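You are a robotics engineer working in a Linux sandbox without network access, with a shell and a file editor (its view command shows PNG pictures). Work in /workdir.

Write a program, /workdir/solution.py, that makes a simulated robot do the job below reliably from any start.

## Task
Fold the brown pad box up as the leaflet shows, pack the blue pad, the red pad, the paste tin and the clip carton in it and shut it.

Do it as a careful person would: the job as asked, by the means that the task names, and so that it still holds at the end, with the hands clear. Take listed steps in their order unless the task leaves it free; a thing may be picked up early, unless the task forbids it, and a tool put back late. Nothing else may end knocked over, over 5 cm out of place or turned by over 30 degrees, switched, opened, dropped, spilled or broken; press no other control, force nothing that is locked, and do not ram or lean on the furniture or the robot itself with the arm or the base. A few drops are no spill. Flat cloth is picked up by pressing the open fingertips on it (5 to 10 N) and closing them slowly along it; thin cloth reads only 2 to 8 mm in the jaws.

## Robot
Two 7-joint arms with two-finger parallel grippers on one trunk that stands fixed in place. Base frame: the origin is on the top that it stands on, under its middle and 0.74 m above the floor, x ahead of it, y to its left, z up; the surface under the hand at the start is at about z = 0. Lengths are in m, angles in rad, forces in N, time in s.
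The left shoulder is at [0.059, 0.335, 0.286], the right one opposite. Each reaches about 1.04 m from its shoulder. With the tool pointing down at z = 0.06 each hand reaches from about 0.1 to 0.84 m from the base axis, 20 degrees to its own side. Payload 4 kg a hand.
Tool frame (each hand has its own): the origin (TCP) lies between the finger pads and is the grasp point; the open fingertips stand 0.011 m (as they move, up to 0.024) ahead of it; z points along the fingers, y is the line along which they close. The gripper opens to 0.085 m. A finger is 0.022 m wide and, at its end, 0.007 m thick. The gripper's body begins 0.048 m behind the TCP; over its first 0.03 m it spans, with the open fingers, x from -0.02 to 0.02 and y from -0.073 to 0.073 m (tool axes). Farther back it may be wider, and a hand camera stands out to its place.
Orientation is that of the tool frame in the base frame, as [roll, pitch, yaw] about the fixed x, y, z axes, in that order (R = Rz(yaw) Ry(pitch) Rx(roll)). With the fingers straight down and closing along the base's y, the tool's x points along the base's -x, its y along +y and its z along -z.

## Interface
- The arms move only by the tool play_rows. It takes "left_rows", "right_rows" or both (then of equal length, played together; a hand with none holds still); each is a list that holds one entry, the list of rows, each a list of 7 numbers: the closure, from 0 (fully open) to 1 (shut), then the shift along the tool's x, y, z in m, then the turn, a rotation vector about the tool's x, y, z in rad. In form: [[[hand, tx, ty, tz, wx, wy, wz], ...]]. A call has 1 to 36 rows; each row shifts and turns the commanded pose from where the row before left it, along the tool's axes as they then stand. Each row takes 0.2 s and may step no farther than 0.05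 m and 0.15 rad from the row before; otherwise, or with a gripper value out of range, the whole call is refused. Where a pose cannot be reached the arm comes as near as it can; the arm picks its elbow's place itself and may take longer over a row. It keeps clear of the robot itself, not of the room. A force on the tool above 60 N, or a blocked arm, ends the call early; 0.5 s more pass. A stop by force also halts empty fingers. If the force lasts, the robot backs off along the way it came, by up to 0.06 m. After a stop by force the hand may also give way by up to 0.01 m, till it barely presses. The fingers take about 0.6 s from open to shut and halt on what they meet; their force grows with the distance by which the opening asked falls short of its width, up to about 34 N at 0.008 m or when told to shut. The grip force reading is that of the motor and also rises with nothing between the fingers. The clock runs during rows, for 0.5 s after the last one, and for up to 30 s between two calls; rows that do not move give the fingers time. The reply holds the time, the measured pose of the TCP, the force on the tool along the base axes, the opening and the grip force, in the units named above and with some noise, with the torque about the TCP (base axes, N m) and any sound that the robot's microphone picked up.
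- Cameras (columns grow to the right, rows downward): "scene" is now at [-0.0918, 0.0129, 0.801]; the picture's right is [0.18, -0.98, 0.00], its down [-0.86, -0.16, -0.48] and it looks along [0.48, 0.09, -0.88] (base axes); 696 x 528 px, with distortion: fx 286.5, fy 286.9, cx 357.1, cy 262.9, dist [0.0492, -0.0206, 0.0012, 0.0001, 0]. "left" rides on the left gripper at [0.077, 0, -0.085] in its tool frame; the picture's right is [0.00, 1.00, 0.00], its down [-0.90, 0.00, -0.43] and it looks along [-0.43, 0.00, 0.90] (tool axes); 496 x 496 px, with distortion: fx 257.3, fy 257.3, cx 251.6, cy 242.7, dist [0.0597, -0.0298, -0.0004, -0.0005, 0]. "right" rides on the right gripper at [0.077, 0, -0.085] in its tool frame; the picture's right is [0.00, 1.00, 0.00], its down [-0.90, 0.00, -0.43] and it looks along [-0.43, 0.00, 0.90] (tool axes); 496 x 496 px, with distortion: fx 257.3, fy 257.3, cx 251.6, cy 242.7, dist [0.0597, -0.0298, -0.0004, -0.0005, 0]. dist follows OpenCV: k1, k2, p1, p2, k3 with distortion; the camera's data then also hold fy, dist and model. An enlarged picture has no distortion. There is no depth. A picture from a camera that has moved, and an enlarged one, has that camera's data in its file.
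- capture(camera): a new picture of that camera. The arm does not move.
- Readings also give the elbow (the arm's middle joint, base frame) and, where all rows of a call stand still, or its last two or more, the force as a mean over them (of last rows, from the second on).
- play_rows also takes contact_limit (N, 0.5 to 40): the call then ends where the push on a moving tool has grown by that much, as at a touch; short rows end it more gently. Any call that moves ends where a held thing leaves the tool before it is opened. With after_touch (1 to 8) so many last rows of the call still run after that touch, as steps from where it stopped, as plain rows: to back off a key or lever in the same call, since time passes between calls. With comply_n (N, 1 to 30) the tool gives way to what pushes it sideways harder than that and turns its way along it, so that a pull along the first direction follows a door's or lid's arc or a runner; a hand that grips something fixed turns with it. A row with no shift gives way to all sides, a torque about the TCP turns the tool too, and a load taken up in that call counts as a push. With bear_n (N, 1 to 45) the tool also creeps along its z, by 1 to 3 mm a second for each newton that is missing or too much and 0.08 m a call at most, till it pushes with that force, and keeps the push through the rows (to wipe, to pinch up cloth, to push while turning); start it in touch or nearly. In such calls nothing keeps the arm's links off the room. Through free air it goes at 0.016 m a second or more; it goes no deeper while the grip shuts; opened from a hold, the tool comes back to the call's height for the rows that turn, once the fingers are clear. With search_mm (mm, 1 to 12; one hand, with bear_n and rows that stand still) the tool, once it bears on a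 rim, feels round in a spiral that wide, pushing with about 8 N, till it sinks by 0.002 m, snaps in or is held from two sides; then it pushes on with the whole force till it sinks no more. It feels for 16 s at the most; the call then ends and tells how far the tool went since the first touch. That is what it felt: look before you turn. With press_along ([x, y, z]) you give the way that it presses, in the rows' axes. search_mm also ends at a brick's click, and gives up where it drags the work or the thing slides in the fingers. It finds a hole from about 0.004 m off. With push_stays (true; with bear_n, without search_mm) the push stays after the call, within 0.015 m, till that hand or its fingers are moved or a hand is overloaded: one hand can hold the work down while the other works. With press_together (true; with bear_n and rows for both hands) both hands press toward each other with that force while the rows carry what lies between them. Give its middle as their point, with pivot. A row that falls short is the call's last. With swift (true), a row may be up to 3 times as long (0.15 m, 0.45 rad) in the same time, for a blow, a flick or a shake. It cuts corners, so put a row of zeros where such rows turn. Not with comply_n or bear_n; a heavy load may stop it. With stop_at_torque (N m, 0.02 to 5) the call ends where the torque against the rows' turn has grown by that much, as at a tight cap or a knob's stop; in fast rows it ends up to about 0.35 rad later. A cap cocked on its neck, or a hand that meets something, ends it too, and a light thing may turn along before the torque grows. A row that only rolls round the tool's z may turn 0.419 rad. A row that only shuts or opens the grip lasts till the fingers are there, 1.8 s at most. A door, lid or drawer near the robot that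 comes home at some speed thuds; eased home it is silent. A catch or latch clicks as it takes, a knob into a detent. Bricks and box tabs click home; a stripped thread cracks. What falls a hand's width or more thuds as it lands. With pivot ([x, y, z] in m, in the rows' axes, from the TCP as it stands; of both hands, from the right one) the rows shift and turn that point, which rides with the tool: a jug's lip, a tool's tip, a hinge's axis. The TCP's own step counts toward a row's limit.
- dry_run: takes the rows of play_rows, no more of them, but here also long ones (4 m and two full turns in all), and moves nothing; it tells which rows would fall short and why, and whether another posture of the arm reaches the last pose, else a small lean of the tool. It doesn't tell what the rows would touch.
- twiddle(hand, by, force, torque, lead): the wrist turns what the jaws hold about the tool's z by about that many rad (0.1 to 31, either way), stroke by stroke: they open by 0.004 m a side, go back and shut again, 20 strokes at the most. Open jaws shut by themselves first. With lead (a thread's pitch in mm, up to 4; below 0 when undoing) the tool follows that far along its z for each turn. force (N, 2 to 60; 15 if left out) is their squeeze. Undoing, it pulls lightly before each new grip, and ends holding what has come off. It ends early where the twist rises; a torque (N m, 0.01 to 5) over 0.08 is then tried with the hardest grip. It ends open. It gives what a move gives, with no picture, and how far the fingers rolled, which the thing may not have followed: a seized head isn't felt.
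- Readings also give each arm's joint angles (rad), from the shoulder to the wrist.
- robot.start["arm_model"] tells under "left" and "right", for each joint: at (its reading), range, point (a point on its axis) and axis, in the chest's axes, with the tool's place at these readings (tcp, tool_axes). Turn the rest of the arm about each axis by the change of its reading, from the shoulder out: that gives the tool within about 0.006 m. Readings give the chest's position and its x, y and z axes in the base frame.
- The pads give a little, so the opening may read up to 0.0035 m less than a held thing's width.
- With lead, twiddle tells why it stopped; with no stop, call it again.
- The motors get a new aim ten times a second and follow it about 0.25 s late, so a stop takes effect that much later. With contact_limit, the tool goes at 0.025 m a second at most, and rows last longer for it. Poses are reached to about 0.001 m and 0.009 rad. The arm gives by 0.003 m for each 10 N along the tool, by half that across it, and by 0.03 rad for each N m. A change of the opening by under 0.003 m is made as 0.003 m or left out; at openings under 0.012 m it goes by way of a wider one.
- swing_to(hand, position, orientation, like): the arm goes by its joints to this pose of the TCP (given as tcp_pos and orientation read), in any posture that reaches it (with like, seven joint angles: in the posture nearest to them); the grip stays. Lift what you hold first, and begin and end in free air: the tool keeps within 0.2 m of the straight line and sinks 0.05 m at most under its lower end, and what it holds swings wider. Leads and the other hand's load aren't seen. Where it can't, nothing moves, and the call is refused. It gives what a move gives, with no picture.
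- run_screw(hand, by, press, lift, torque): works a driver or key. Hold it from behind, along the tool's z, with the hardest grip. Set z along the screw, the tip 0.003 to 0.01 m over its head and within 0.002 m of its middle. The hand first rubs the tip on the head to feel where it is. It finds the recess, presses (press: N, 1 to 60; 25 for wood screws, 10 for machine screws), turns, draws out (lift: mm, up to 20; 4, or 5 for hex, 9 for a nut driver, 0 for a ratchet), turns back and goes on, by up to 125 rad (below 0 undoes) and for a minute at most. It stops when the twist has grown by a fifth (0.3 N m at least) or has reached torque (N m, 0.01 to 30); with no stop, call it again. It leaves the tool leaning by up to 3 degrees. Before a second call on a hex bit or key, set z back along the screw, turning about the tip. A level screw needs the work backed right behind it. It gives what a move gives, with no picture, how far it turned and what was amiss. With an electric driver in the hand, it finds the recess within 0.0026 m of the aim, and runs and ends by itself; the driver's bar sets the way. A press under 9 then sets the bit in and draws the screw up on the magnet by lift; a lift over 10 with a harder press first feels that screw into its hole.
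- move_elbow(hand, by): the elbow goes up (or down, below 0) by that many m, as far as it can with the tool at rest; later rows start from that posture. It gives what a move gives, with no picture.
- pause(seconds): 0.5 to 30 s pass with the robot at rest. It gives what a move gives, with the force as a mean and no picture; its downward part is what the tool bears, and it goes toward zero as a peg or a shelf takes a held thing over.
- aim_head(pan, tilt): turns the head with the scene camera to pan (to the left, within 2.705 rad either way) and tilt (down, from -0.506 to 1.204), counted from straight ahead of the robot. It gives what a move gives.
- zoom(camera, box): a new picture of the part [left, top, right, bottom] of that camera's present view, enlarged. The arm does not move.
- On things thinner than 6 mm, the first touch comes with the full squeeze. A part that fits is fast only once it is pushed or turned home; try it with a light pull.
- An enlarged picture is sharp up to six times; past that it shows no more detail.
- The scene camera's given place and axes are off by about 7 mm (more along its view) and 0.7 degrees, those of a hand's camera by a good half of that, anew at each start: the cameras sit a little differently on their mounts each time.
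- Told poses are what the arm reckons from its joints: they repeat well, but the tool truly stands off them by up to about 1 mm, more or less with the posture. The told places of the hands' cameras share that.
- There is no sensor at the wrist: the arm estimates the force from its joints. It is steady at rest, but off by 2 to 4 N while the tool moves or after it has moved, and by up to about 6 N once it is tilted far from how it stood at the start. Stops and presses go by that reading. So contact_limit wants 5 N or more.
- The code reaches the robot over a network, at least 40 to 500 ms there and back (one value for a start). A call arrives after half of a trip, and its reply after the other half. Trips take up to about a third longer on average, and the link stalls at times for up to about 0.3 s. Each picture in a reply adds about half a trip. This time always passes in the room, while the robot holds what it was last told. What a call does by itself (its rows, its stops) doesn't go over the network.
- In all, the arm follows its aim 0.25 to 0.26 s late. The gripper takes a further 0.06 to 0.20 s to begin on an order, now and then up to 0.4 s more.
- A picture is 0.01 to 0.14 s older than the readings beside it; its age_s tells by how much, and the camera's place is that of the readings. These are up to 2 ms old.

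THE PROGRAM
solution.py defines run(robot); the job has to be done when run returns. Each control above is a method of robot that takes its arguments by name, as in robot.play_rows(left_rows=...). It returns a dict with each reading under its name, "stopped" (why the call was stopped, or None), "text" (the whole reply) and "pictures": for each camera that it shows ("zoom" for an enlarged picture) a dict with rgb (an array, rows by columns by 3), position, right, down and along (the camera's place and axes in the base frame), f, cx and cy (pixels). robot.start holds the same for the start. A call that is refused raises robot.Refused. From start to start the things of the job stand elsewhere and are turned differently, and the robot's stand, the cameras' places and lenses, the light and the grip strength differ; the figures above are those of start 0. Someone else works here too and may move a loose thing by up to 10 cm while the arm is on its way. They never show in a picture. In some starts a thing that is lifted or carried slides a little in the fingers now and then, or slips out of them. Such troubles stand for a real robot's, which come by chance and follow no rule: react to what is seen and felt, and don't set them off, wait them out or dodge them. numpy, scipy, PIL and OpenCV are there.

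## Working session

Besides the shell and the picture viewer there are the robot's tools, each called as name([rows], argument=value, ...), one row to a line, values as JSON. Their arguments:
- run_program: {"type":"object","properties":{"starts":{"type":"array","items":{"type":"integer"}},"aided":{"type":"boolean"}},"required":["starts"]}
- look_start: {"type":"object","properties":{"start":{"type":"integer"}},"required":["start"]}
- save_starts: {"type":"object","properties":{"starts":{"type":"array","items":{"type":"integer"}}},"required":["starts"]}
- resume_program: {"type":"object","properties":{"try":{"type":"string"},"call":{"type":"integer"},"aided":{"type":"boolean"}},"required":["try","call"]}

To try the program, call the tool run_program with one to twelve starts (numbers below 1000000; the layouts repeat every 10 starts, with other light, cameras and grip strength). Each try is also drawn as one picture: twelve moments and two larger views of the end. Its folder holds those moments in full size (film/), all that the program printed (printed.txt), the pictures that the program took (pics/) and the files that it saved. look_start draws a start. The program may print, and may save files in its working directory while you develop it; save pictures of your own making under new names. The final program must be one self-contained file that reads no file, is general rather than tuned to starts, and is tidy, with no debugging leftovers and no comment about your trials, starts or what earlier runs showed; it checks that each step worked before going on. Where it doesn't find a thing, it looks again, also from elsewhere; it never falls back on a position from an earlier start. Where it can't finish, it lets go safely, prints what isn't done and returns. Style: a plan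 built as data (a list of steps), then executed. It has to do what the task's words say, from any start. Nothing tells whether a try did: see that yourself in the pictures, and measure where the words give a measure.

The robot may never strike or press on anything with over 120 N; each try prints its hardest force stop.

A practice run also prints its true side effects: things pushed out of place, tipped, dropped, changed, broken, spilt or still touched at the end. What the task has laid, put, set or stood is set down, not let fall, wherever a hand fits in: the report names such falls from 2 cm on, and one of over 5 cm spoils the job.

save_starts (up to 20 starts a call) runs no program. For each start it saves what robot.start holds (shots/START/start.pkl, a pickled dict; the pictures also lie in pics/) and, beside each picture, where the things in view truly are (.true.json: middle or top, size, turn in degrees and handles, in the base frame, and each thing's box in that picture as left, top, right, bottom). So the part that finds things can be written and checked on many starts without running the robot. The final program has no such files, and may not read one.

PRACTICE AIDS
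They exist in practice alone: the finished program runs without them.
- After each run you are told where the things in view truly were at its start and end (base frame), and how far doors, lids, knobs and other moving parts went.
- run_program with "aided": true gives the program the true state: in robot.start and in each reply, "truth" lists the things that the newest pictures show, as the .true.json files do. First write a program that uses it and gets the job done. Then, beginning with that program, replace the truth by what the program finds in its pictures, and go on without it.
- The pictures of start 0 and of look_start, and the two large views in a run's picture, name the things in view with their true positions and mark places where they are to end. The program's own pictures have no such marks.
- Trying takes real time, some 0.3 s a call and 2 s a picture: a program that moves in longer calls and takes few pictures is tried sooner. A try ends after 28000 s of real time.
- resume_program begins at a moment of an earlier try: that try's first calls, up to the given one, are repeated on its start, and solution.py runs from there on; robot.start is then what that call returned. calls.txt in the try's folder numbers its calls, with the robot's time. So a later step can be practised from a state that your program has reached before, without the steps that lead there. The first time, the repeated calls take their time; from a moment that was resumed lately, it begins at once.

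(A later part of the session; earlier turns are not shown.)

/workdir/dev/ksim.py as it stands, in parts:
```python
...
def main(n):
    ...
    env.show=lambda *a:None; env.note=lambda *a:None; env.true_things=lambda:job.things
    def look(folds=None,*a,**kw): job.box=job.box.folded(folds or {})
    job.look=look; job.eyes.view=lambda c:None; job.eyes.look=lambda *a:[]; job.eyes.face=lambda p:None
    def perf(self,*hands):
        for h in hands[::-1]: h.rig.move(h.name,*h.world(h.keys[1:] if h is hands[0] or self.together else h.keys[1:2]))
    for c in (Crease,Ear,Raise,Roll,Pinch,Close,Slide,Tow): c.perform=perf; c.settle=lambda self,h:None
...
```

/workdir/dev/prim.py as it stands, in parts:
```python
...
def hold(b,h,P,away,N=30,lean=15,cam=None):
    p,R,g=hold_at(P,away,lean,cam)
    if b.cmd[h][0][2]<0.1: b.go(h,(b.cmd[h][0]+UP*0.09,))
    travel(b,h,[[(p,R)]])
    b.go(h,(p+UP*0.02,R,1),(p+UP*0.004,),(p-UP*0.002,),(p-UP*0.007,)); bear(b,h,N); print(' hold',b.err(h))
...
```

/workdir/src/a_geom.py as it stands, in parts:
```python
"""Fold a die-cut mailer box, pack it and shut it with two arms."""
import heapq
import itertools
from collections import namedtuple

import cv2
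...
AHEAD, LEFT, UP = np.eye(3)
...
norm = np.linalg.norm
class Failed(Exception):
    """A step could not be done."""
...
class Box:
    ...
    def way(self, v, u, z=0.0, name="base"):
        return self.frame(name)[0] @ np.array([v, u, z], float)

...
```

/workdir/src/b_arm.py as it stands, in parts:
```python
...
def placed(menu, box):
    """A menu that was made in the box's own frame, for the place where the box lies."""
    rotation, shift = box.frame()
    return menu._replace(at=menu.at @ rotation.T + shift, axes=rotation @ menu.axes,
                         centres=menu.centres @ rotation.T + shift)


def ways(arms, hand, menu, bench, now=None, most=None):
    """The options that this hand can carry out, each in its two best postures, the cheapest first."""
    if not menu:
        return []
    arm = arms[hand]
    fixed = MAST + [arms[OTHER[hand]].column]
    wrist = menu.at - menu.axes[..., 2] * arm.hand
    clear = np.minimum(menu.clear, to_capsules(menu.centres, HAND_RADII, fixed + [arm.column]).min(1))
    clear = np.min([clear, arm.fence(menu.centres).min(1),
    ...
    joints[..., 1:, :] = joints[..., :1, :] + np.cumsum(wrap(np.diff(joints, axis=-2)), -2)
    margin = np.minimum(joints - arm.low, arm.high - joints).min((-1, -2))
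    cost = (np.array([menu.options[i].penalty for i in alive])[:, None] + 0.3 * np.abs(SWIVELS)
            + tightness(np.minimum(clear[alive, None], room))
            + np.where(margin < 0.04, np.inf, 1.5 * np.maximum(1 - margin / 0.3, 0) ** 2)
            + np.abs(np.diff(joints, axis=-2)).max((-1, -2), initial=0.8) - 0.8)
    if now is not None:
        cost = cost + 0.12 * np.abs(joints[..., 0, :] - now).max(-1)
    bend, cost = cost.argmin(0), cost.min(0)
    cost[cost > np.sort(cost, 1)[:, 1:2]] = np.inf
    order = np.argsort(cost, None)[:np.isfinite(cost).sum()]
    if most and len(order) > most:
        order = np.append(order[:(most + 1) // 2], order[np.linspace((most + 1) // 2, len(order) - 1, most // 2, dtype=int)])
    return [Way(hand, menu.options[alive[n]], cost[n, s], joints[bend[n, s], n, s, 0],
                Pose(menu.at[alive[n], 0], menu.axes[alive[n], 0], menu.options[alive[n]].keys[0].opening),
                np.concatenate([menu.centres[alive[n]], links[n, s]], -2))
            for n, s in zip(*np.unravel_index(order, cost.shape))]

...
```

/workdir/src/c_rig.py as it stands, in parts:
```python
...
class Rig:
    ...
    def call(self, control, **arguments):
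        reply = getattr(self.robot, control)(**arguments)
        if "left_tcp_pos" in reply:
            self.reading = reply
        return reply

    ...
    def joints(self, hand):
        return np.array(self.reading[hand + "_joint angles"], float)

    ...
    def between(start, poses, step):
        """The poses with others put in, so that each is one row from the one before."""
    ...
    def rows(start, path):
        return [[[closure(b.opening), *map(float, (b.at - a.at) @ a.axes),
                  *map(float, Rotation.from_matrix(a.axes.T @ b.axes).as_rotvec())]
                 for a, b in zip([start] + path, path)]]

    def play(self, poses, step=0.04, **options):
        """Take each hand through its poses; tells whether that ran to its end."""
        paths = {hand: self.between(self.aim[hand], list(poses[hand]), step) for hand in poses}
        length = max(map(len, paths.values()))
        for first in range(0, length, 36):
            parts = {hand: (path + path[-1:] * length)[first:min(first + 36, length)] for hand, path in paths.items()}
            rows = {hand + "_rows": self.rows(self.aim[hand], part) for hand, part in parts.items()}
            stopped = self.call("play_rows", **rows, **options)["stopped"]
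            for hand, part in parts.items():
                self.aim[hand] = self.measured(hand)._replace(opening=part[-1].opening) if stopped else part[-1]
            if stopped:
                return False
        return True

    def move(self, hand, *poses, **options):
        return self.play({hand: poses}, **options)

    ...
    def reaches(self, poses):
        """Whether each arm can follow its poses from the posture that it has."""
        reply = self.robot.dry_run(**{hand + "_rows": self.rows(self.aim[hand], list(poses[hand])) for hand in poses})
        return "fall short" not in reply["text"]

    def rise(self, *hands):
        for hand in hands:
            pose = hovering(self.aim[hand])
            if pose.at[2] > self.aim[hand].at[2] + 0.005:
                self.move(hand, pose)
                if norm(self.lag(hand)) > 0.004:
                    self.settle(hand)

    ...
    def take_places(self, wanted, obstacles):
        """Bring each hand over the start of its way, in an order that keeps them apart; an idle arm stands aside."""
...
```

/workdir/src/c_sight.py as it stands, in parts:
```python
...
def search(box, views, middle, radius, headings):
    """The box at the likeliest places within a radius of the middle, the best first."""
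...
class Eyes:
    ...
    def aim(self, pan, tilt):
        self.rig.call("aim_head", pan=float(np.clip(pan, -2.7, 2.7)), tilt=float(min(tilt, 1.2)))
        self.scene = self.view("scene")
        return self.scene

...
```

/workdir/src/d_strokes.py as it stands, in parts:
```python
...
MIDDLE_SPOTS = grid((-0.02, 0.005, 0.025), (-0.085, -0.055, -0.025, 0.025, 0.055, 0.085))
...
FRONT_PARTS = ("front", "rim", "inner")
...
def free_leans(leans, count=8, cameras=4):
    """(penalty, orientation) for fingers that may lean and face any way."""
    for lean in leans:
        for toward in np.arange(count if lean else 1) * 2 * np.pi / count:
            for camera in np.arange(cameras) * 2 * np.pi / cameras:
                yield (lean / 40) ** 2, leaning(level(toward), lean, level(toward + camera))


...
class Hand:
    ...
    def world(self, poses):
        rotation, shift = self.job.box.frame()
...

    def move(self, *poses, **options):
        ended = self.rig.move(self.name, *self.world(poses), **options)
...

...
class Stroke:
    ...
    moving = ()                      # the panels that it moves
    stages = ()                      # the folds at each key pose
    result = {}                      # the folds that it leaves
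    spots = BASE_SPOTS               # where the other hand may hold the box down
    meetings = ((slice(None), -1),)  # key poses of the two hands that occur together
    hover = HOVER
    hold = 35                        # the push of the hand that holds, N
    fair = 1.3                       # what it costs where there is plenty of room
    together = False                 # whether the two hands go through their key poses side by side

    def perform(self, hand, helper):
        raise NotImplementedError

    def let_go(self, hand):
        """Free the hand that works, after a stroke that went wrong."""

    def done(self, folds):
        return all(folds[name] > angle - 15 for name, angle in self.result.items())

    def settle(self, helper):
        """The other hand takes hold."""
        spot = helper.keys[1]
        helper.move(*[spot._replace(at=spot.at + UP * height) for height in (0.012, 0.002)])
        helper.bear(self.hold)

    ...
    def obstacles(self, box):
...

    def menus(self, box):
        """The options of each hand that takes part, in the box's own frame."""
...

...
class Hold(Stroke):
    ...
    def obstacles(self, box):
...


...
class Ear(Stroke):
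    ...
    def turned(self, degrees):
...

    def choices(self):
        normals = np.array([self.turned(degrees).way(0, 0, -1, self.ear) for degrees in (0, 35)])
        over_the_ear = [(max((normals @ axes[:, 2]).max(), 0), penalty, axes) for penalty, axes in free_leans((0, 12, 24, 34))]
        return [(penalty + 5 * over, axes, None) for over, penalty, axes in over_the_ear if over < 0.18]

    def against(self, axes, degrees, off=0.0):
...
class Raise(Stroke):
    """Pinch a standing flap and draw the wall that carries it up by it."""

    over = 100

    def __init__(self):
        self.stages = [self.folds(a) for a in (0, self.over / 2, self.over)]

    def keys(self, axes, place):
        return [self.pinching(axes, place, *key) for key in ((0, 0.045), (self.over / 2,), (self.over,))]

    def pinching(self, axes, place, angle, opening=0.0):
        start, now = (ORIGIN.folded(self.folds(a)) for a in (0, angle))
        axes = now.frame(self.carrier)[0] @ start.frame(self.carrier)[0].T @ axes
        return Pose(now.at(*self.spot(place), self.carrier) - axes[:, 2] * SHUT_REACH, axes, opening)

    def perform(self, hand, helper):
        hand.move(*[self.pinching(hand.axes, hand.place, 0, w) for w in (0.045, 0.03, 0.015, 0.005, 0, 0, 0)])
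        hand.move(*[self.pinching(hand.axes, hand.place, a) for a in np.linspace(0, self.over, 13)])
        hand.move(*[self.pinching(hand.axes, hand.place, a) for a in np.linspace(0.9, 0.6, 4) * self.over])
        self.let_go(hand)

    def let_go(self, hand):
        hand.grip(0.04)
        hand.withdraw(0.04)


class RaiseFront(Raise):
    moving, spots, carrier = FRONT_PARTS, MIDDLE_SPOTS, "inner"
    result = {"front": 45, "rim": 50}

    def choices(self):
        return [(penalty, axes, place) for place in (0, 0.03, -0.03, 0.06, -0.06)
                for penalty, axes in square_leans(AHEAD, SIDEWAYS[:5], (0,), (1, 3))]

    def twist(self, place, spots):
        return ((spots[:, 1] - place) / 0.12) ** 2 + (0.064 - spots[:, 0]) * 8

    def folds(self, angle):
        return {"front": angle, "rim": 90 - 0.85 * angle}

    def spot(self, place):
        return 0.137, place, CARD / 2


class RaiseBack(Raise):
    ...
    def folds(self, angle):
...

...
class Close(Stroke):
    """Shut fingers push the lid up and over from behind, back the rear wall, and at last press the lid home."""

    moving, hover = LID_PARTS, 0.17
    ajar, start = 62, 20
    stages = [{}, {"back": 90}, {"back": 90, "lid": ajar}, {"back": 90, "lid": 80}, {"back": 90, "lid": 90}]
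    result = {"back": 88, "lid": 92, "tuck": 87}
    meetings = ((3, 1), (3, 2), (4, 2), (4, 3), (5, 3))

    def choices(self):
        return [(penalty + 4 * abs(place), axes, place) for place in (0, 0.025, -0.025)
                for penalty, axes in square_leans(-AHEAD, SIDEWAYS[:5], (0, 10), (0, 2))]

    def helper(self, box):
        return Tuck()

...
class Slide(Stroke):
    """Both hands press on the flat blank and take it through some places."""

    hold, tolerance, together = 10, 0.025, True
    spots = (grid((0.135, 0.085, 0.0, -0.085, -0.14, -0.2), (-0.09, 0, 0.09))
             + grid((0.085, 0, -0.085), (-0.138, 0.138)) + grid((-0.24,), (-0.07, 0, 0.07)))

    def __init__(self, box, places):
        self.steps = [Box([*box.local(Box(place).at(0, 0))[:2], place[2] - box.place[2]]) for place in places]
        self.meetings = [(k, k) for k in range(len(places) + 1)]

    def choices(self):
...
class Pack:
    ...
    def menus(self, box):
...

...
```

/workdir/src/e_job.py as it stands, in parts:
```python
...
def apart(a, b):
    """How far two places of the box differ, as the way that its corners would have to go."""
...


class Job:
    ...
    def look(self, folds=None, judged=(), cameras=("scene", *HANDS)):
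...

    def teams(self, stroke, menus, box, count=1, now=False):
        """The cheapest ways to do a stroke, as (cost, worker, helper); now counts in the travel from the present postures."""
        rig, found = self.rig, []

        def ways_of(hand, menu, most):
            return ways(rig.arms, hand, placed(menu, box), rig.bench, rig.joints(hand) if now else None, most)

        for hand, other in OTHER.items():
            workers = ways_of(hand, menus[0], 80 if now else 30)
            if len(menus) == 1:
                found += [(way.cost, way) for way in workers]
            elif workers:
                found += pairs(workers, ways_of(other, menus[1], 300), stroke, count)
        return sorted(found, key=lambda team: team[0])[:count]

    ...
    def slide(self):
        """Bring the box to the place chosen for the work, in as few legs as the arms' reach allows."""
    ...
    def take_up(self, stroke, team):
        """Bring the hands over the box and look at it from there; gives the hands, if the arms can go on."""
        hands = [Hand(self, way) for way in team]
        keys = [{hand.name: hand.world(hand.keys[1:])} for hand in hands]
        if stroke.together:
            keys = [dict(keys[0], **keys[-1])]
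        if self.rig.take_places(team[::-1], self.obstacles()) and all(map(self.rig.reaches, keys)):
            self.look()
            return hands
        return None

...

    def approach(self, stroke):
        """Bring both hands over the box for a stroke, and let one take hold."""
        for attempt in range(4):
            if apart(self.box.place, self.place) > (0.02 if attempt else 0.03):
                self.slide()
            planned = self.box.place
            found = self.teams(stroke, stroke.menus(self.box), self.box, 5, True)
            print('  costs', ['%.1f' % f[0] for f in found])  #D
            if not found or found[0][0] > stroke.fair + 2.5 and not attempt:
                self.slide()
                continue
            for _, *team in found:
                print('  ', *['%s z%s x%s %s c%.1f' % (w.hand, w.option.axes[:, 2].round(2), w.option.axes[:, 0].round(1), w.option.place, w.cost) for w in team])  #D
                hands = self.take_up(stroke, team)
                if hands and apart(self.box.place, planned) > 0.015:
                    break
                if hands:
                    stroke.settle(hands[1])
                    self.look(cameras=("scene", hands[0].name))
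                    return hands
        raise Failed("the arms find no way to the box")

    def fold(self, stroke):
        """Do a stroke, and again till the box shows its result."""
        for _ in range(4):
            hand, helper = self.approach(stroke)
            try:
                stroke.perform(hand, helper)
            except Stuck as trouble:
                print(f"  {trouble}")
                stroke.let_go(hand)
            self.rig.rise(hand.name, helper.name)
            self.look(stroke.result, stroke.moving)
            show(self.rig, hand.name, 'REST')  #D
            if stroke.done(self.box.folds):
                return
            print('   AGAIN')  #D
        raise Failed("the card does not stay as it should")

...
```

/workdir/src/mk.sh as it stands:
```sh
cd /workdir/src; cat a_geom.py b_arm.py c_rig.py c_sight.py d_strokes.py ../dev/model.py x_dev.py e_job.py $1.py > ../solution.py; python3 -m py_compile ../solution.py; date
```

```bash
cd /workdir/src; python3 - <<'EOF'
s=open('d_strokes.py').read()
s=s.replace('''        normals = np.array([self.turned(degrees).way(0, 0, -1, self.ear) for degrees in (0, 35)])
        over_the_ear = [(max((normals @ axes[:, 2]).max(), 0), penalty, axes) for penalty, axes in free_leans((0, 12, 24, 34))]
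        return [(penalty + 5 * over, axes, None) for over, penalty, axes in over_the_ear if over < 0.18]
''','''        """Fingers that lean over the ear would press it down on the bench."""
        normals = np.array([self.turned(degrees).way(0, 0, -1, self.ear) for degrees in (0, 35, 80, 115)])
        leans = [(max((normals @ axes[:, 2]).max(), 0), penalty, axes) for penalty, axes in free_leans((0, 10, 22, 34))]
        return [(penalty + 5 * over, axes, None) for over, penalty, axes in leans if over < 0.19]
''')
s=s.replace('''    over = 100

    def __init__(self):
        self.stages = [self.folds(a) for a in (0, self.over / 2, self.over)]

    def keys(self, axes, place):
        return [self.pinching(axes, place, *key) for key in ((0, 0.045), (self.over / 2,), (self.over,))]
''','''    over, opening, aside = 100, 0.045, 0.0

    def __init__(self):
        self.stages = [self.folds(a) for a in (0, self.over / 2, self.over)]

    def keys(self, axes, place):
        return [self.closing(axes, place, 1)] + [self.pinching(axes, place, a) for a in (self.over / 2, self.over)]

    def closing(self, axes, place, share):
        """The jaws astride the flap, which at first may lean aside."""
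        pose = self.pinching(axes, place, 0, share * self.opening)
        return pose._replace(at=pose.at + AHEAD * share * self.aside)
''')
s=s.replace('''        hand.move(*[self.pinching(hand.axes, hand.place, 0, w) for w in (0.045, 0.03, 0.015, 0.005, 0, 0, 0)])
''','''        hand.move(hand.keys[1], step=0.025)
        hand.move(*[self.closing(hand.axes, hand.place, share) for share in (0.75, 0.5, 0.3, 0.1, 0, 0, 0)])
''')
s=s.replace('''    moving, spots, carrier = FRONT_PARTS, MIDDLE_SPOTS, "inner"
''','''    moving, spots, carrier, opening, aside = FRONT_PARTS, MIDDLE_SPOTS, "inner", 0.056, 0.015
''')
s=s.replace("meetings = ((3, 1), (3, 2), (4, 2), (4, 3), (5, 3))","meetings = ((slice(0, 4), 1), (3, 2), (4, 2), (4, 3), (5, 3))")
s=s.replace('''    together = False                 # whether the two hands go through their key poses side by side
''','')
s=s.replace("    hold, tolerance, together = 10, 0.025, True","    hold, tolerance = 10, 0.025")
s=s.replace('''    def settle(self, helper):
        """The other hand takes hold."""
''','''    def rehearsal(self, *hands):
        """The key poses of each hand, side by side as they occur."""
        beats = [(k, theirs) for mine, theirs in self.meetings for k in np.atleast_1d(np.arange(len(hands[0].keys))[mine])]
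        return {hand.name: hand.world([hand.keys[k] for k in keys]) for hand, keys in zip(hands, zip(*beats))}

    def settle(self, helper):
        """The other hand takes hold."""
''')
open('d_strokes.py','w').write(s)

s=open('e_job.py').read()
s=s.replace('''        keys = [{hand.name: hand.world(hand.keys[1:])} for hand in hands]
        if stroke.together:
            keys = [dict(keys[0], **keys[-1])]
        if self.rig.take_places(team[::-1], self.obstacles()) and all(map(self.rig.reaches, keys)):
''','''        if self.rig.take_places(team[::-1], self.obstacles()) and self.rig.reaches(stroke.rehearsal(*hands)):
''')
a=s.index('    def approach(self, stroke):'); b=s.index('    def fold(self, stroke):')
s=s[:a]+'''    def approach(self, stroke, tried):
        """Bring both hands over the box for a stroke, and let one take hold; ways like those tried before are shunned."""
        for attempt in range(8):
            if apart(self.box.place, self.place) > (0.02 if attempt else 0.03):
                self.slide()
            planned = self.box.place
            found = self.teams(stroke, stroke.menus(self.box), self.box, 3, True, tried)
            print('  costs', ['%.1f' % f[0] for f in found])  #D
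            if not found or found[0][0] > stroke.fair + 2.5 and not attempt:
                continue
            _, *team = found[0]
            print('  ', *['%s z%s x%s %s c%.1f' % (w.hand, w.option.axes[:, 2].round(2), w.option.axes[:, 0].round(1), w.option.place, w.cost) for w in team])  #D
            hands = self.take_up(stroke, team)
            if hands and apart(self.box.place, planned) > 0.015:
                continue
            tried += team
            if hands:
                stroke.settle(hands[1])
                self.look(cameras=("scene", hands[0].name))
                return hands
        raise Failed("the arms find no way to the box")

'''+s[b:]
s=s.replace('''        for _ in range(4):
            hand, helper = self.approach(stroke)
''','''        tried = []
        for _ in range(5):
            hand, helper = self.approach(stroke, tried)
''')
s=s.replace('''    def teams(self, stroke, menus, box, count=1, now=False):''','''    def teams(self, stroke, menus, box, count=1, now=False, tried=()):''')
s=s.replace('''            return ways(rig.arms, hand, placed(menu, box), rig.bench, rig.joints(hand) if now else None, most)
''','''            return ways(rig.arms, hand, placed(menu, box), rig.bench, rig.joints(hand) if now else None, most, tried)
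''')
open('e_job.py','w').write(s)

s=open('b_arm.py').read()
s=s.replace("def ways(arms, hand, menu, bench, now=None, most=None):","def ways(arms, hand, menu, bench, now=None, most=None, tried=()):")
s=s.replace('''    bend, cost = cost.argmin(0), cost.min(0)
''','''    for way in tried:
        cost = cost + (way.hand == hand) * np.exp(-norm(joints[..., 0, :] - way.joints, axis=-1) ** 2 / 0.5)
    bend, cost = cost.argmin(0), cost.min(0)
''')
open('b_arm.py','w').write(s)

s=open('c_rig.py').read()
a=s.index('    def play(self, poses'); b=s.index('    def move(self, hand')
s=s[:a]+'''    def play(self, poses, step=0.04, carrying=False, **options):
        """Take each hand through its poses; tells whether that ran to its end.

        Card that slides out of half-open fingers also stops the robot, which matters only when carrying."""
        paths = {hand: self.between(self.aim[hand], list(poses[hand]), step) for hand in poses}
        length = max(map(len, paths.values()))
        paths = {hand: path + path[-1:] * (length - len(path)) for hand, path in paths.items()}
        reply = self.call("play_rows", **{hand + "_rows": self.rows(self.aim[hand], path[:36]) for hand, path in paths.items()}, **options)
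        stopped = reply["stopped"] or ""
        row = re.search(r"row (\\d+)", stopped)
        played = int(row[1]) if row else min(length, 36)
        for hand, path in paths.items():
            self.aim[hand] = path[played - 1]
            if stopped:
                self.settle(hand)
        if stopped and (carrying or "held thing" not in stopped):
            return False
        return played == length or self.play({hand: path[played:] for hand, path in paths.items()}, step, carrying, **options)

'''+s[b:]
s=s.replace('''    def rise(self, *hands):
        for hand in hands:
''','''    def rise(self, *hands):
        for hand in hands + hands[:-1]:
''')
open('c_rig.py','w').write(s)
s=open('a_geom.py').read()
s=s.replace("import heapq\nimport itertools\n","import itertools\nimport re\n")
open('a_geom.py','w').write(s)
s=open('../dev/ksim.py').read()
s=s.replace("h is hands[0] or self.together","h is hands[0] or isinstance(self,Slide)").replace("def look(folds=None","def look(folds=None")
open('../dev/ksim.py','w').write(s)
EOF
grep -n heapq *.py; sh mk.sh m1; cd ..; OMP_NUM_THREADS=1 timeout 550 python3 dev/ksim.py 17 2>&1 | grep -v "^   [lr]\|costs" | cut -c1-110 | tail -32
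```

```text
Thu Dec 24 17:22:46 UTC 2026
   from 3 [ -0.2    -0.275 -90.007]
   from 12 [ -0.175  -0.275 -30.002]
   from 14 [-0.175 -0.225  0.   ]
slide [ 0.021 -0.182 -0.82 ] -> [-0.2   -0.275 -2.094] [('right', (-0.085, -0.138)), ('left', (0.0, 0.09))] 3.
prepared 45 0 0
== 0 fold the left side up swings 5 refused 0 short 0 0.5s [ 1.6  1.  -0.8  1.1  0.8  1.   1.2] [-2.5  0.4  0.
== 1 fold the right side up swings 4 refused 0 short 0 0.7s [ 1.6  0.9 -0.5  1.2  0.4  0.9  1.6] [-2.6  0.9  1
== 2 turn the left front ear in swings 3 refused 0 short 0 0.7s [ 1.7  0.9 -0.4  1.1  0.2  1.   2.5] [-2.5  0.
slide [-0.2   -0.275 -2.094] -> [-0.2   -0.275 -1.571] [('right', (0.03, -0.119, 0.03))] 0.3
== 3 turn the right front ear in swings 8 refused 0 short 0 0.9s [ 1.6  0.9 -0.5  1.3  0.1  1.   2.8] [-2.7  0
== 4 turn the left back ear in swings 2 refused 0 short 0 0.3s [ 1.5  1.  -0.9  1.2  0.7  1.3  0.8] [-2.6  0.4
== 5 turn the right back ear in swings 3 refused 0 short 0 0.5s [ 1.6  0.8 -0.5  1.3  0.3  0.8  0.3] [-2.5  0.
== 6 crease the top of the front wall swings 2 refused 0 short 0 0.3s [ 1.7  0.9 -0.4  1.2  0.1  1.   1.2] [-2
== 7 raise the front wall swings 2 refused 0 short 0 0.6s [ 1.4  0.9 -0.9  1.4  0.8  0.9  1.5] [-2.6  0.6  1.1
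== 8 roll the front wall over the ears swings 3 refused 0 short 0 0.6s [ 1.5  0.9 -0.9  1.5  1.   1.   2.1] [-
== 9 press its tabs into the slots swings 4 refused 0 short 0 0.6s [ 1.3  1.1 -1.3  1.5  1.1  1.1  2.8] [-2.9 
== 10 fold the left wing of the lid up swings 3 refused 0 short 0 0.9s [ 1.6  0.8 -0.5  1.4  0.3  1.3  1. ] [-
== 11 fold the right wing of the lid up swings 2 refused 0 short 0 0.4s [ 1.6  0.8 -0.5  1.4  0.1  1.1  0.4] [
slide [-0.2   -0.275 -1.571] -> [-0.175 -0.275 -0.524] [('right', (-0.03, -0.119, 0.03))] 0.4
== 12 fold the tuck of the lid up swings 8 refused 0 short 0 2.4s [ 1.5  1.1 -1.2  1.3 -2.2 -0.9  0.3] [-2.6  
== 13 raise the back wall swings 2 refused 0 short 0 0.7s [ 1.4  1.1 -1.2  1.4 -2.  -1.2  0.9] [-2.   0.9  1.7
slide [-0.175 -0.275 -0.524] -> [-0.175 -0.225  0.   ] [('right', (-0.03, -0.119, 0.03))] 0.4
blue pad [0.529 0.182 0.021] 50.0 0
== 14 pack the blue pad swings 5 refused 0 short 0 3.1s [ 1.6  1.3 -1.3  0.8 -2.  -1.6 -0.9] [-2.6  0.2  0.   
red pad [0.472 0.234 0.021] 45.0 0
== 15 pack the red pad swings 5 refused 0 short 0 0.5s [ 1.6  1.  -1.1  1.3  0.9  1.3 -1.1] [-2.6  0.2  0.   1
paste tin [0.413 0.287 0.023] 56.0 0
== 16 pack the paste tin swings 2 refused 0 short 0 1.3s [ 1.5  0.9 -1.   1.4  0.8  1.2 -2.6] [-2.6  0.2  0.  
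clip carton [0.358 0.338 0.023] 52.0 0
== 17 pack the clip carton swings 4 refused 0 short 0 1.0s [ 1.6  1.  -0.8  1.  -2.4 -1.3 -2.3] [-2.6  0.2  0.
== 18 shut the lid swings 5 refused 0 short 0 0.4s [ 1.6  0.7  0.   1.7 -0.9  0.7 -2.4] [-2.5  0.8  1.5  2.2 -
total 120 0 0 {'left': array([ 1.45 ,  0.15 ,  0.   ,  1.65 ,  0.   ,  1.34 , -2.373]), 'right': array([-2.61 
```

run_program(starts=[13,15,16,17], aided=true)

```text
start 13: the program ran to its end; ended at 1268 s after 859 calls; force stops 0; side effects: none; picture: runs/052_start13/film.png
truly, at the start (base frame, m): brown pad box middle [0.077, -0.127, 0.002], turned 51.0 degrees; blue pad middle [0.344, -0.049, 0.021], turned 51.0 degrees; brown pad box inside top [0.075, -0.126, 0.003], turned 51.0 degrees; red pad middle [0.286, 0.001, 0.021], turned 46.0 degrees; paste tin middle [0.226, 0.053, 0.023], turned 57.0 degrees; clip carton middle [0.169, 0.102, 0.023], turned 53.0 degrees; pad kit board middle [0.256, 0.027, 0.006], turned 49.0 degrees; brown pad box inner wall middle [0.182, -0.212, 0.002], turned to -0.0 degrees (shut 90.0, open 0.0); brown pad box right front ear middle [0.233, -0.073, 0.002], turned to -0.0 degrees (shut 90.0, open 0.0); brown pad box wall top middle [0.163, -0.197, 0.002], turned to -0.0 degrees (shut 90.0, open 0.0); brown pad box front wall middle [0.144, -0.181, 0.002], turned to -0.0 degrees (shut 90.0, open 0.0)
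truly, at the end (base frame, m): brown pad box middle [-0.18, -0.225, 0.002], turned 90.0 degrees; brown pad box inside top [-0.182, -0.225, 0.003], turned 90.0 degrees; beige shorts middle [-0.429, -0.531, 0.036], its own corners (two of the hem, then the upper outer ends) [[-0.403, -0.575, 0.001], [-0.323, -0.488, 0.001], [-0.392, -0.401, 0.004], [-0.513, -0.491, 0.002]], the middle of its top edge [-0.39, -0.464, 0.001], 17% lying open; brown pad box left lid wing middle [-0.185, -0.338, 0.028], turned to 94.4 degrees (shut 90.0, open 0.0); brown pad box left side middle [-0.181, -0.345, 0.023], turned to 89.2 degrees (shut 90.0, open 0.0); pad kit board middle [0.256, 0.027, 0.006], turned 49.0 degrees; brown pad box right front ear middle [-0.119, -0.133, 0.023], turned to 89.5 degrees (shut 90.0, open 0.0); brown pad box wall top middle [-0.119, -0.225, 0.045], turned to 82.4 degrees (shut 90.0, open 0.0); brown pad box lid middle [-0.188, -0.225, 0.044], turned to 93.5 degrees (shut 90.0, open 0.0); brown pad box front wall middle [-0.116, -0.225, 0.023], turned to 89.4 degrees (shut 90.0, open 0.0); brown pad box right side middle [-0.18, -0.106, 0.023], turned to 89.2 degrees (shut 90.0, open 0.0); brown pad box right lid wing middle [-0.184, -0.112, 0.028], turned to 93.4 degrees (shut 90.0, open 0.0); brown pad box inner wall middle [-0.123, -0.225, 0.024], turned to 97.1 degrees (shut 90.0, open 0.0); brown pad box back wall middle [-0.246, -0.225, 0.023], turned to 87.1 degrees (shut 90.0, open 0.0); brown pad box lid flap middle [-0.128, -0.225, 0.026], turned to 85.4 degrees (shut 90.0, open 0.0)
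truly, parts that move: brown pad box inner wall turns from 90 (shut) to 0 (open) degrees: -0 at the start, -6 to 108.9 on the way, 97.1 at the end; brown pad box right front ear turns from 90 (shut) to 0 (open) degrees: -0 at the start, -42.9 to 146.2 on the way, 89.5 at the end; brown pad box wall top turns from 90 (shut) to 0 (open) degrees: -0 at the start, -0 to 126.2 on the way, 82.4 at the end; brown pad box front wall turns from 90 (shut) to 0 (open) degrees: -0 at the start, -0.1 to 92.5 on the way, 89.4 at the end; brown pad box back wall turns from 90 (shut) to 0 (open) degrees: -0 at the start, -0.3 to 90.6 on the way, 87.1 at the end; brown pad box left side turns from 90 (shut) to 0 (open) degrees: 0 at the start, 0 to 154.6 on the way, 89.2 at the end; brown pad box left back ear turns from 90 (shut) to 0 (open) degrees: 0 at the start, -55.6 to 162.2 on the way, 89.3 at the end; brown pad box lid turns from 90 (shut) to 0 (open) degrees: -0 at the start, -0.2 to 93.5 on the way, 93.5 at the end
 t0 #843 1248s
  perf1471 B86 L82 T91 | lag [1 0 1] F [-2 -1  6] w0 | -0.180 -0.225 -0 t0 #845 1251s
  perf1474 B87 L93 T86 | lag [1 0 2] F [ 2 -1  8] w0 | -0.180 -0.225 -0 t0 #847 1254s
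  perf1475 B87 L94 T85 | lag [0 0 0] F [-1 -2 -4] w0 | -0.180 -0.225 -0 t0 #848 1256s
  REST    B87 L94 T85 | lag [0 0 0] F [-1 -1  0] w0 | -0.180 -0.225 -0 t0 #853 1258s
  END     F89 R82 I97 B87 L94 T85 lS89 rS89 lfe90 rfe90 lbe89 rbe89 lW93 rW94 | lag [0 0 0] F [-2 -2 -1] w0 | -0.180 -0.225 -1 t0 #859 1268s
--------------------------------------------------------------------------------------------------------------------------------------------------------------------------------------------------------------------------------------------------------------------------------------------------------------------------------------------------------------------------------------------------------------------------------------------------------------------------------------------------------------------------------------------------------------------------------------------------------------------------------------------------------------------------------------------------------------------------------------------------------------------------------------------------------------------------------------------------------------------------------------------------------------------------------------------------------------------------------------------------------------------------------------------------------------------------------------------------------------------------------------------------------------------------------------------------------------------------------------------------------------------------------------------------------------------------------------------------------------------------------------------------------------------------------------------------------------------------------------------------------------------------------------------------------------------------------------------------------------------------------------------------------------------------------------------------------------------------------------------------------------------------------------------------------------------------------------------------------------------------------------------------------------------------------------------------------------------------------------------------------------------------------------------------------------------------------

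start 15: the program ran to its end; ended at 1046 s after 742 calls; force stops 0; side effects: none; picture: runs/052_start15/film.png
truly, at the start (base frame, m): brown pad box middle [0.047, -0.164, 0.002], turned 45.0 degrees; blue pad middle [0.316, -0.062, 0.021], turned 41.0 degrees; brown pad box inside top [0.046, -0.163, 0.003], turned 45.0 degrees; red pad middle [0.268, -0.002, 0.021], turned 36.0 degrees; paste tin middle [0.218, 0.059, 0.023], turned 47.0 degrees; clip carton middle [0.171, 0.118, 0.023], turned 43.0 degrees; pad kit board middle [0.243, 0.028, 0.006], turned 39.0 degrees; brown pad box right front ear middle [0.209, -0.127, 0.002], turned to -0.0 degrees (shut 90.0, open 0.0); brown pad box right side middle [0.147, -0.065, 0.002], turned to 0.0 degrees (shut 90.0, open 0.0); brown pad box right back ear middle [0.087, -0.005, 0.002], turned to 0.0 degrees (shut 90.0, open 0.0); brown pad box wall top middle [0.125, -0.243, 0.002], turned to -0.0 degrees (shut 90.0, open 0.0); brown pad box inner wall middle [0.143, -0.26, 0.002], turned to -0.0 degrees (shut 90.0, open 0.0); brown pad box front wall middle [0.108, -0.225, 0.002], turned to -0.0 degrees (shut 90.0, open 0.0); brown pad box right lid wing middle [0.021, 0.048, 0.002], turned to 0.0 degrees (shut 90.0, open 0.0)
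truly, at the end (base frame, m): brown pad box middle [-0.181, -0.225, 0.002], turned 88.0 degrees; blue pad middle [0.056, -0.156, 0.009], turned 47.0 degrees; brown pad box inside top [-0.183, -0.225, 0.003], turned 88.0 degrees; paste tin middle [0.12, -0.119, 0.011], turned 81.0 degrees; beige shorts middle [-0.429, -0.531, 0.036], its own corners (two of the hem, then the upper outer ends) [[-0.403, -0.575, 0.001], [-0.323, -0.488, 0.001], [-0.392, -0.401, 0.004], [-0.513, -0.491, 0.002]], the middle of its top edge [-0.39, -0.464, 0.001], 17% lying open; brown pad box left lid wing middle [-0.189, -0.339, 0.028], turned to 90.9 degrees (shut 90.0, open 0.0); pad kit board middle [0.243, 0.028, 0.006], turned 39.0 degrees; brown pad box left side middle [-0.185, -0.345, 0.023], turned to 89.1 degrees (shut 90.0, open 0.0); brown pad box right front ear middle [-0.118, -0.135, 0.023], turned to 89.5 degrees (shut 90.0, open 0.0); brown pad box wall top middle [-0.12, -0.227, 0.045], turned to 82.0 degrees (shut 90.0, open 0.0); brown pad box lid middle [-0.189, -0.225, 0.044], turned to 93.1 degrees (shut 90.0, open 0.0); brown pad box right side middle [-0.178, -0.106, 0.023], turned to 89.1 degrees (shut 90.0, open 0.0); brown pad box right lid wing middle [-0.183, -0.112, 0.028], turned to 94.1 degrees (shut 90.0, open 0.0); brown pad box front wall middle [-0.117, -0.227, 0.023], turned to 89.4 degrees (shut 90.0, open 0.0); brown pad box inner wall middle [-0.124, -0.227, 0.024], turned to 97.3 degrees (shut 90.0, open 0.0); brown pad box back wall middle [-0.247, -0.224, 0.023], turned to 87.0 degrees (shut 90.0, open 0.0)
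truly, parts that move: brown pad box right front ear turns from 90 (shut) to 0 (open) degrees: -0 at the start, -43.2 to 147 on the way, 89.5 at the end; brown pad box right side turns from 90 (shut) to 0 (open) degrees: 0 at the start, 0 to 151.7 on the way, 89.1 at the end; brown pad box right back ear turns from 90 (shut) to 0 (open) degrees: 0 at the start, -48.2 to 161.6 on the way, 89.5 at the end; brown pad box wall top turns from 90 (shut) to 0 (open) degrees: -0 at the start, -0 to 124.7 on the way, 82 at the end; brown pad box inner wall turns from 90 (shut) to 0 (open) degrees: -0 at the start, -6.3 to 108.2 on the way, 97.3 at the end; brown pad box front wall turns from 90 (shut) to 0 (open) degrees: -0 at the start, -0.1 to 93.4 on the way, 89.4 at the end; brown pad box right lid wing turns from 90 (shut) to 0 (open) degrees: 0 at the start, 0 to 172 on the way, 94.1 at the end; brown pad box back wall turns from 90 (shut) to 0 (open) degrees: -0 at the start, -0.2 to 90.6 on the way, 87 at the end
23 1017s
  perf1471 B86 L83 T91 | lag [ 0 -1  1] F [ 1 -2  4] w0 | -0.181 -0.225 -1 t0 #725 1019s
  perf1474 B87 L93 T86 | lag [ 1 -1  3] F [3 0 7] w0 | -0.181 -0.225 -1 t0 #727 1022s
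  perf1475 B87 L93 T86 | lag [-1 -1  0] F [1 1 0] w0 | -0.181 -0.225 -1 t0 #728 1024s
  REST    B87 L93 T86 | lag [ 0 -1  0] F [ 1 -1  0] w0 | -0.181 -0.225 -1 t0 #733 1026s
  END     F89 R82 I97 B87 L93 T86 lS89 rS89 lfe90 rfe90 lbe90 rbe89 lW94 rW91 | lag [0 0 0] F [ 1  0 -1] w0 | -0.181 -0.225 -2 t0 #742 1045s
--------------------------------------------------------------------------------------------------------------------------------------------------------------------------------------------------------------------------------------------------------------------------------------------------------------------------------------------------------------------------------------------------------------------------------------------------------------------------------------------------------------------------------------------------------------------------------------------------------------------------------------------------------------------------------------------------------------------------------------------------------------------------------------------------------------------------------------------------------------------------------------------------------------------------------------------------------------------------------------------------------------------------------------------------------------------------------------------------------------------------------------------------------------------------------------------------------------------------------------------------------------------------------------------------------------------------------------------------------------------------------------------------------------------------------------------------------------------------------------------------------------------------------------------------------------------------------------------------------------------------------------------------------------------------------------------------------------------------------------------------------------------------------------------------------------------------------------------------------------------------------------------------------------------------------------------------------------------------------------------------------------------------------------------------------------------------------

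start 16: the program ran to its end; ended at 881 s after 660 calls; force stops 1, the hardest at 60 N; side effects: none; picture: runs/052_start16/film.png
truly, at the start (base frame, m): brown pad box middle [0.272, -0.043, 0.002], turned 106.0 degrees; blue pad middle [0.43, 0.229, 0.021], turned 88.0 degrees; brown pad box inside top [0.271, -0.043, 0.003], turned 106.0 degrees; red pad middle [0.353, 0.234, 0.021], turned 83.0 degrees; paste tin middle [0.274, 0.239, 0.023], turned 94.0 degrees; clip carton middle [0.199, 0.243, 0.023], turned 90.0 degrees; brown pad box wall top middle [0.379, -0.012, 0.002], turned to -0.0 degrees (shut 90.0, open 0.0); brown pad box inner wall middle [0.402, -0.005, 0.002], turned to -0.0 degrees (shut 90.0, open 0.0); brown pad box front wall middle [0.355, -0.019, 0.002], turned to -0.0 degrees (shut 90.0, open 0.0); brown pad box right front ear middle [0.317, 0.117, 0.002], turned to -0.0 degrees (shut 90.0, open 0.0); brown pad box right side middle [0.233, 0.092, 0.002], turned to 0.0 degrees (shut 90.0, open 0.0); brown pad box left front ear middle [0.396, -0.153, 0.002], turned to -0.0 degrees (shut 90.0, open 0.0); pad kit board middle [0.314, 0.236, 0.006], turned 86.0 degrees; brown pad box back wall middle [0.19, -0.067, 0.002], turned to -0.0 degrees (shut 90.0, open 0.0); brown pad box left side middle [0.311, -0.178, 0.002], turned to 0.0 degrees (shut 90.0, open 0.0); brown pad box right back ear middle [0.151, 0.068, 0.002], turned to 0.0 degrees (shut 90.0, open 0.0)
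truly, at the end (base frame, m): brown pad box middle [0.392, -0.207, 0.002], turned 46.0 degrees; brown pad box inside top [0.391, -0.205, 0.003], turned 46.0 degrees; brown pad box left front ear middle [0.372, -0.315, 0.024], turned to 89.5 degrees (shut 90.0, open 0.0); brown pad box wall top middle [0.436, -0.249, 0.045], turned to 80.9 degrees (shut 90.0, open 0.0); pad kit board middle [0.314, 0.236, 0.006], turned 86.0 degrees; brown pad box left lid wing middle [0.311, -0.285, 0.03], turned to 94.8 degrees (shut 90.0, open 0.0); brown pad box left side middle [0.309, -0.293, 0.023], turned to 88.9 degrees (shut 90.0, open 0.0); brown pad box lid flap middle [0.43, -0.243, 0.03], turned to 87.6 degrees (shut 90.0, open 0.0); brown pad box front wall middle [0.439, -0.251, 0.023], turned to 89.4 degrees (shut 90.0, open 0.0); brown pad box inner wall middle [0.433, -0.246, 0.025], turned to 98.0 degrees (shut 90.0, open 0.0); brown pad box lid middle [0.387, -0.202, 0.046], turned to 91.6 degrees (shut 90.0, open 0.0); brown pad box right back ear middle [0.414, -0.096, 0.023], turned to 89.3 degrees (shut 90.0, open 0.0); brown pad box left back ear middle [0.282, -0.233, 0.023], turned to 89.4 degrees (shut 90.0, open 0.0); beige shorts middle [0.222, -0.629, 0.036], its own corners (two of the hem, then the upper outer ends) [[0.272, -0.641, 0.001], [0.267, -0.524, 0.001], [0.156, -0.511, 0.004], [0.134, -0.66, 0.002]], the middle of its top edge [0.202, -0.553, 0.001], 17% lying open; brown pad box right lid wing middle [0.468, -0.122, 0.03], turned to 94.8 degrees (shut 90.0, open 0.0); brown pad box right side middle [0.475, -0.12, 0.023], turned to 89.0 degrees (shut 90.0, open 0.0)
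truly, parts that move: brown pad box wall top turns from 90 (shut) to 0 (open) degrees: -0 at the start, -0.1 to 119.8 on the way, 80.9 at the end; brown pad box inner wall turns from 90 (shut) to 0 (open) degrees: -0 at the start, -1.8 to 103.6 on the way, 98 at the end; brown pad box front wall turns from 90 (shut) to 0 (open) degrees: -0 at the start, -0.1 to 92.7 on the way, 89.4 at the end; brown pad box right front ear turns from 90 (shut) to 0 (open) degrees: -0 at the start, -70.1 to 154.7 on the way, 89.5 at the end; brown pad box right side turns from 90 (shut) to 0 (open) degrees: 0 at the start, 0 to 158.7 on the way, 89 at the end; brown pad box left front ear turns from 90 (shut) to 0 (open) degrees: -0 at the start, -60.9 to 148.4 on the way, 89.5 at the end; brown pad box back wall turns from 90 (shut) to 0 (open) degrees: -0 at the start, -0.2 to 90.6 on the way, 86.9 at the end; brown pad box left side turns from 90 (shut) to 0 (open) degrees: 0 at the start, 0 to 157 on the way, 88.9 at the end
0.209 -44 t0 #642 856s
  perf1471 B86 L82 T92 | lag [0 0 1] F [-1  1  3] w0 | 0.392 -0.207 -44 t0 #644 859s
  perf1474 B87 L91 T88 | lag [2 0 4] F [2 1 6] w0 | 0.392 -0.207 -44 t0 #646 862s
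  perf1475 B87 L92 T88 | lag [0 1 1] F [ 0  1 -2] w0 | 0.392 -0.207 -44 t0 #647 863s
  REST    B87 L92 T88 | lag [0 0 0] F [ 0  0 -1] w0 | 0.392 -0.207 -44 t0 #652 865s
  END     F89 R81 I98 B87 L92 T88 lS89 rS89 lfe90 rfe90 lbe89 rbe89 lW95 rW95 | lag [0 0 0] F [ 1  0 -1] w0 | 0.392 -0.207 -45 t0 #660 880s
--------------------------------------------------------------------------------------------------------------------------------------------------------------------------------------------------------------------------------------------------------------------------------------------------------------------------------------------------------------------------------------------------------------------------------------------------------------------------------------------------------------------------------------------------------------------------------------------------------------------------------------------------------------------------------------------------------------------------------------------------------------------------------------------------------------------------------------------------------------------------------------------------------------------------------------------------------------------------------------------------------------------------------------------------------------------------------------------------------------------------------------------------------------------------------------------------------------------------------------------------------------------------------------------------------------------------------------------------------------------------------------------------------------------------------------------------------------------------------------------------------------------------------------------------------------------------------------------------------------------------------------------------------------------------------------------------------------------------------------------------------------------------------------------------------------------------------------------------------------------------------------------------------------------------------------------------------------------------------------------------------------------------------------------------------------------------------

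start 17: the program ran to its end; ended at 960 s after 652 calls; force stops 0; side effects: none; picture: runs/052_start17/film.png
truly, at the start (base frame, m): brown pad box middle [0.021, -0.182, 0.002], turned 43.0 degrees; blue pad middle [0.354, -0.043, 0.021], turned 50.0 degrees; brown pad box inside top [0.02, -0.181, 0.003], turned 43.0 degrees; red pad middle [0.297, 0.009, 0.021], turned 45.0 degrees; paste tin middle [0.238, 0.062, 0.023], turned 56.0 degrees; clip carton middle [0.183, 0.113, 0.023], turned 52.0 degrees; pad kit board middle [0.268, 0.035, 0.006], turned 48.0 degrees; brown pad box inner wall middle [0.113, -0.281, 0.002], turned to -0.0 degrees (shut 90.0, open 0.0)
truly, at the end (base frame, m): brown pad box middle [-0.209, -0.312, 0.002], turned -1.0 degrees; blue pad middle [0.354, -0.043, 0.021], turned 50.0 degrees; brown pad box inside top [-0.209, -0.31, 0.003], turned -1.0 degrees; paste tin middle [0.238, 0.062, 0.023], turned 56.0 degrees; clip carton middle [0.183, 0.113, 0.023], turned 52.0 degrees; brown pad box inner wall middle [-0.21, -0.38, 0.046], turned to 57.8 degrees (shut 90.0, open 0.0); brown pad box wall top middle [-0.211, -0.401, 0.039], turned to 57.5 degrees (shut 90.0, open 0.0); brown pad box front wall middle [-0.211, -0.389, 0.019], turned to 51.8 degrees (shut 90.0, open 0.0); brown pad box left front ear middle [-0.304, -0.374, 0.025], turned to 83.5 degrees (shut 90.0, open 0.0); brown pad box right back ear middle [-0.111, -0.25, 0.025], turned to 82.1 degrees (shut 90.0, open 0.0); brown pad box right front ear middle [-0.116, -0.377, 0.025], turned to 83.5 degrees (shut 90.0, open 0.0); brown pad box right side middle [-0.088, -0.314, 0.023], turned to 85.3 degrees (shut 90.0, open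 0.0); brown pad box left side middle [-0.33, -0.31, 0.023], turned to 85.3 degrees (shut 90.0, open 0.0); brown pad box back wall middle [-0.208, -0.226, 0.002], turned to 0.0 degrees (shut 90.0, open 0.0); brown pad box left back ear middle [-0.305, -0.247, 0.025], turned to 84.3 degrees (shut 90.0, open 0.0); brown pad box lid middle [-0.206, -0.146, 0.002], turned to -0.0 degrees (shut 90.0, open 0.0)
truly, parts that move: brown pad box inner wall turns from 90 (shut) to 0 (open) degrees: -0 at the start, -5.1 to 100.1 on the way, 57.8 at the end; brown pad box right side turns from 90 (shut) to 0 (open) degrees: 0 at the start, 0 to 152.9 on the way, 85.3 at the end; brown pad box right back ear turns from 90 (shut) to 0 (open) degrees: 0 at the start, -52.4 to 162.1 on the way, 82.1 at the end; brown pad box right front ear turns from 90 (shut) to 0 (open) degrees: -0 at the start, -48.4 to 146 on the way, 83.5 at the end; brown pad box right lid wing turns from 90 (shut) to 0 (open) degrees: 0 at the start, 0 to 0.3 on the way, 0.3 at the end; brown pad box back wall turns from 90 (shut) to 0 (open) degrees: -0 at the start, -0.4 to 1.3 on the way, 0 at the end; brown pad box left back ear turns from 90 (shut) to 0 (open) degrees: 0 at the start, -44.9 to 160.3 on the way, 84.3 at the end; brown pad box left side turns from 90 (shut) to 0 (open) degrees: 0 at the start, 0 to 151.7 on the way, 85.3 at the end
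 t0 #646 955s
  REST    F52 R58 I58 lS85 rS85 lfe84 rfe84 lbe82 rbe84 | lag [ 0  0 -1] F [1 1 0] w85 | -0.209 -0.312 -91 t0 #652 959s
   AGAIN
Traceback (most recent call last):
  File "solution.py", line 2057, in do
    (self.fold if isinstance(step, Stroke) else self.pack)(step)
    ~~~~~~~~~~~~~~~~~~~~~~~~~~~~~~~~~~~~~~~~~~~~~~~~~~~~~~^^^^^^
  File "solution.py", line 2014, in fold
    raise Failed("the card does not stay as it should")
<run_path>.Failed: the card does not stay as it should
-----------------------------------------------------------------------------------------------------------------------------------------------------------------------------------------------------------------------------------------------------------------------------------------------------------------------------------------------------------------------------------------------------------------------------------------------------------------------------------------------------------------------------------------------------------------------------------------------------------------------------------------------------------------------------------------------------------------------------------------------------------------------------------------------------------------------------------------------------------------------------------------------------------------------------------------------------------------------------------------------------------------------------------------------------------------------------------------------------------------------------------------------------------------------------------------------------------------------------------------------------------------------------------------------------------------------------------------------------------------------------------------------------------------------------------------------------------------------------------------------------------------------------------------------------------------------------------------------------------------------------------------------------------------------------------------------------------------------------------------------------------------------------------------------------------------------------------------------------------------------------------------------------------------------------------------------------------------------------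---------------------------------------------------------------------------------------------------
```

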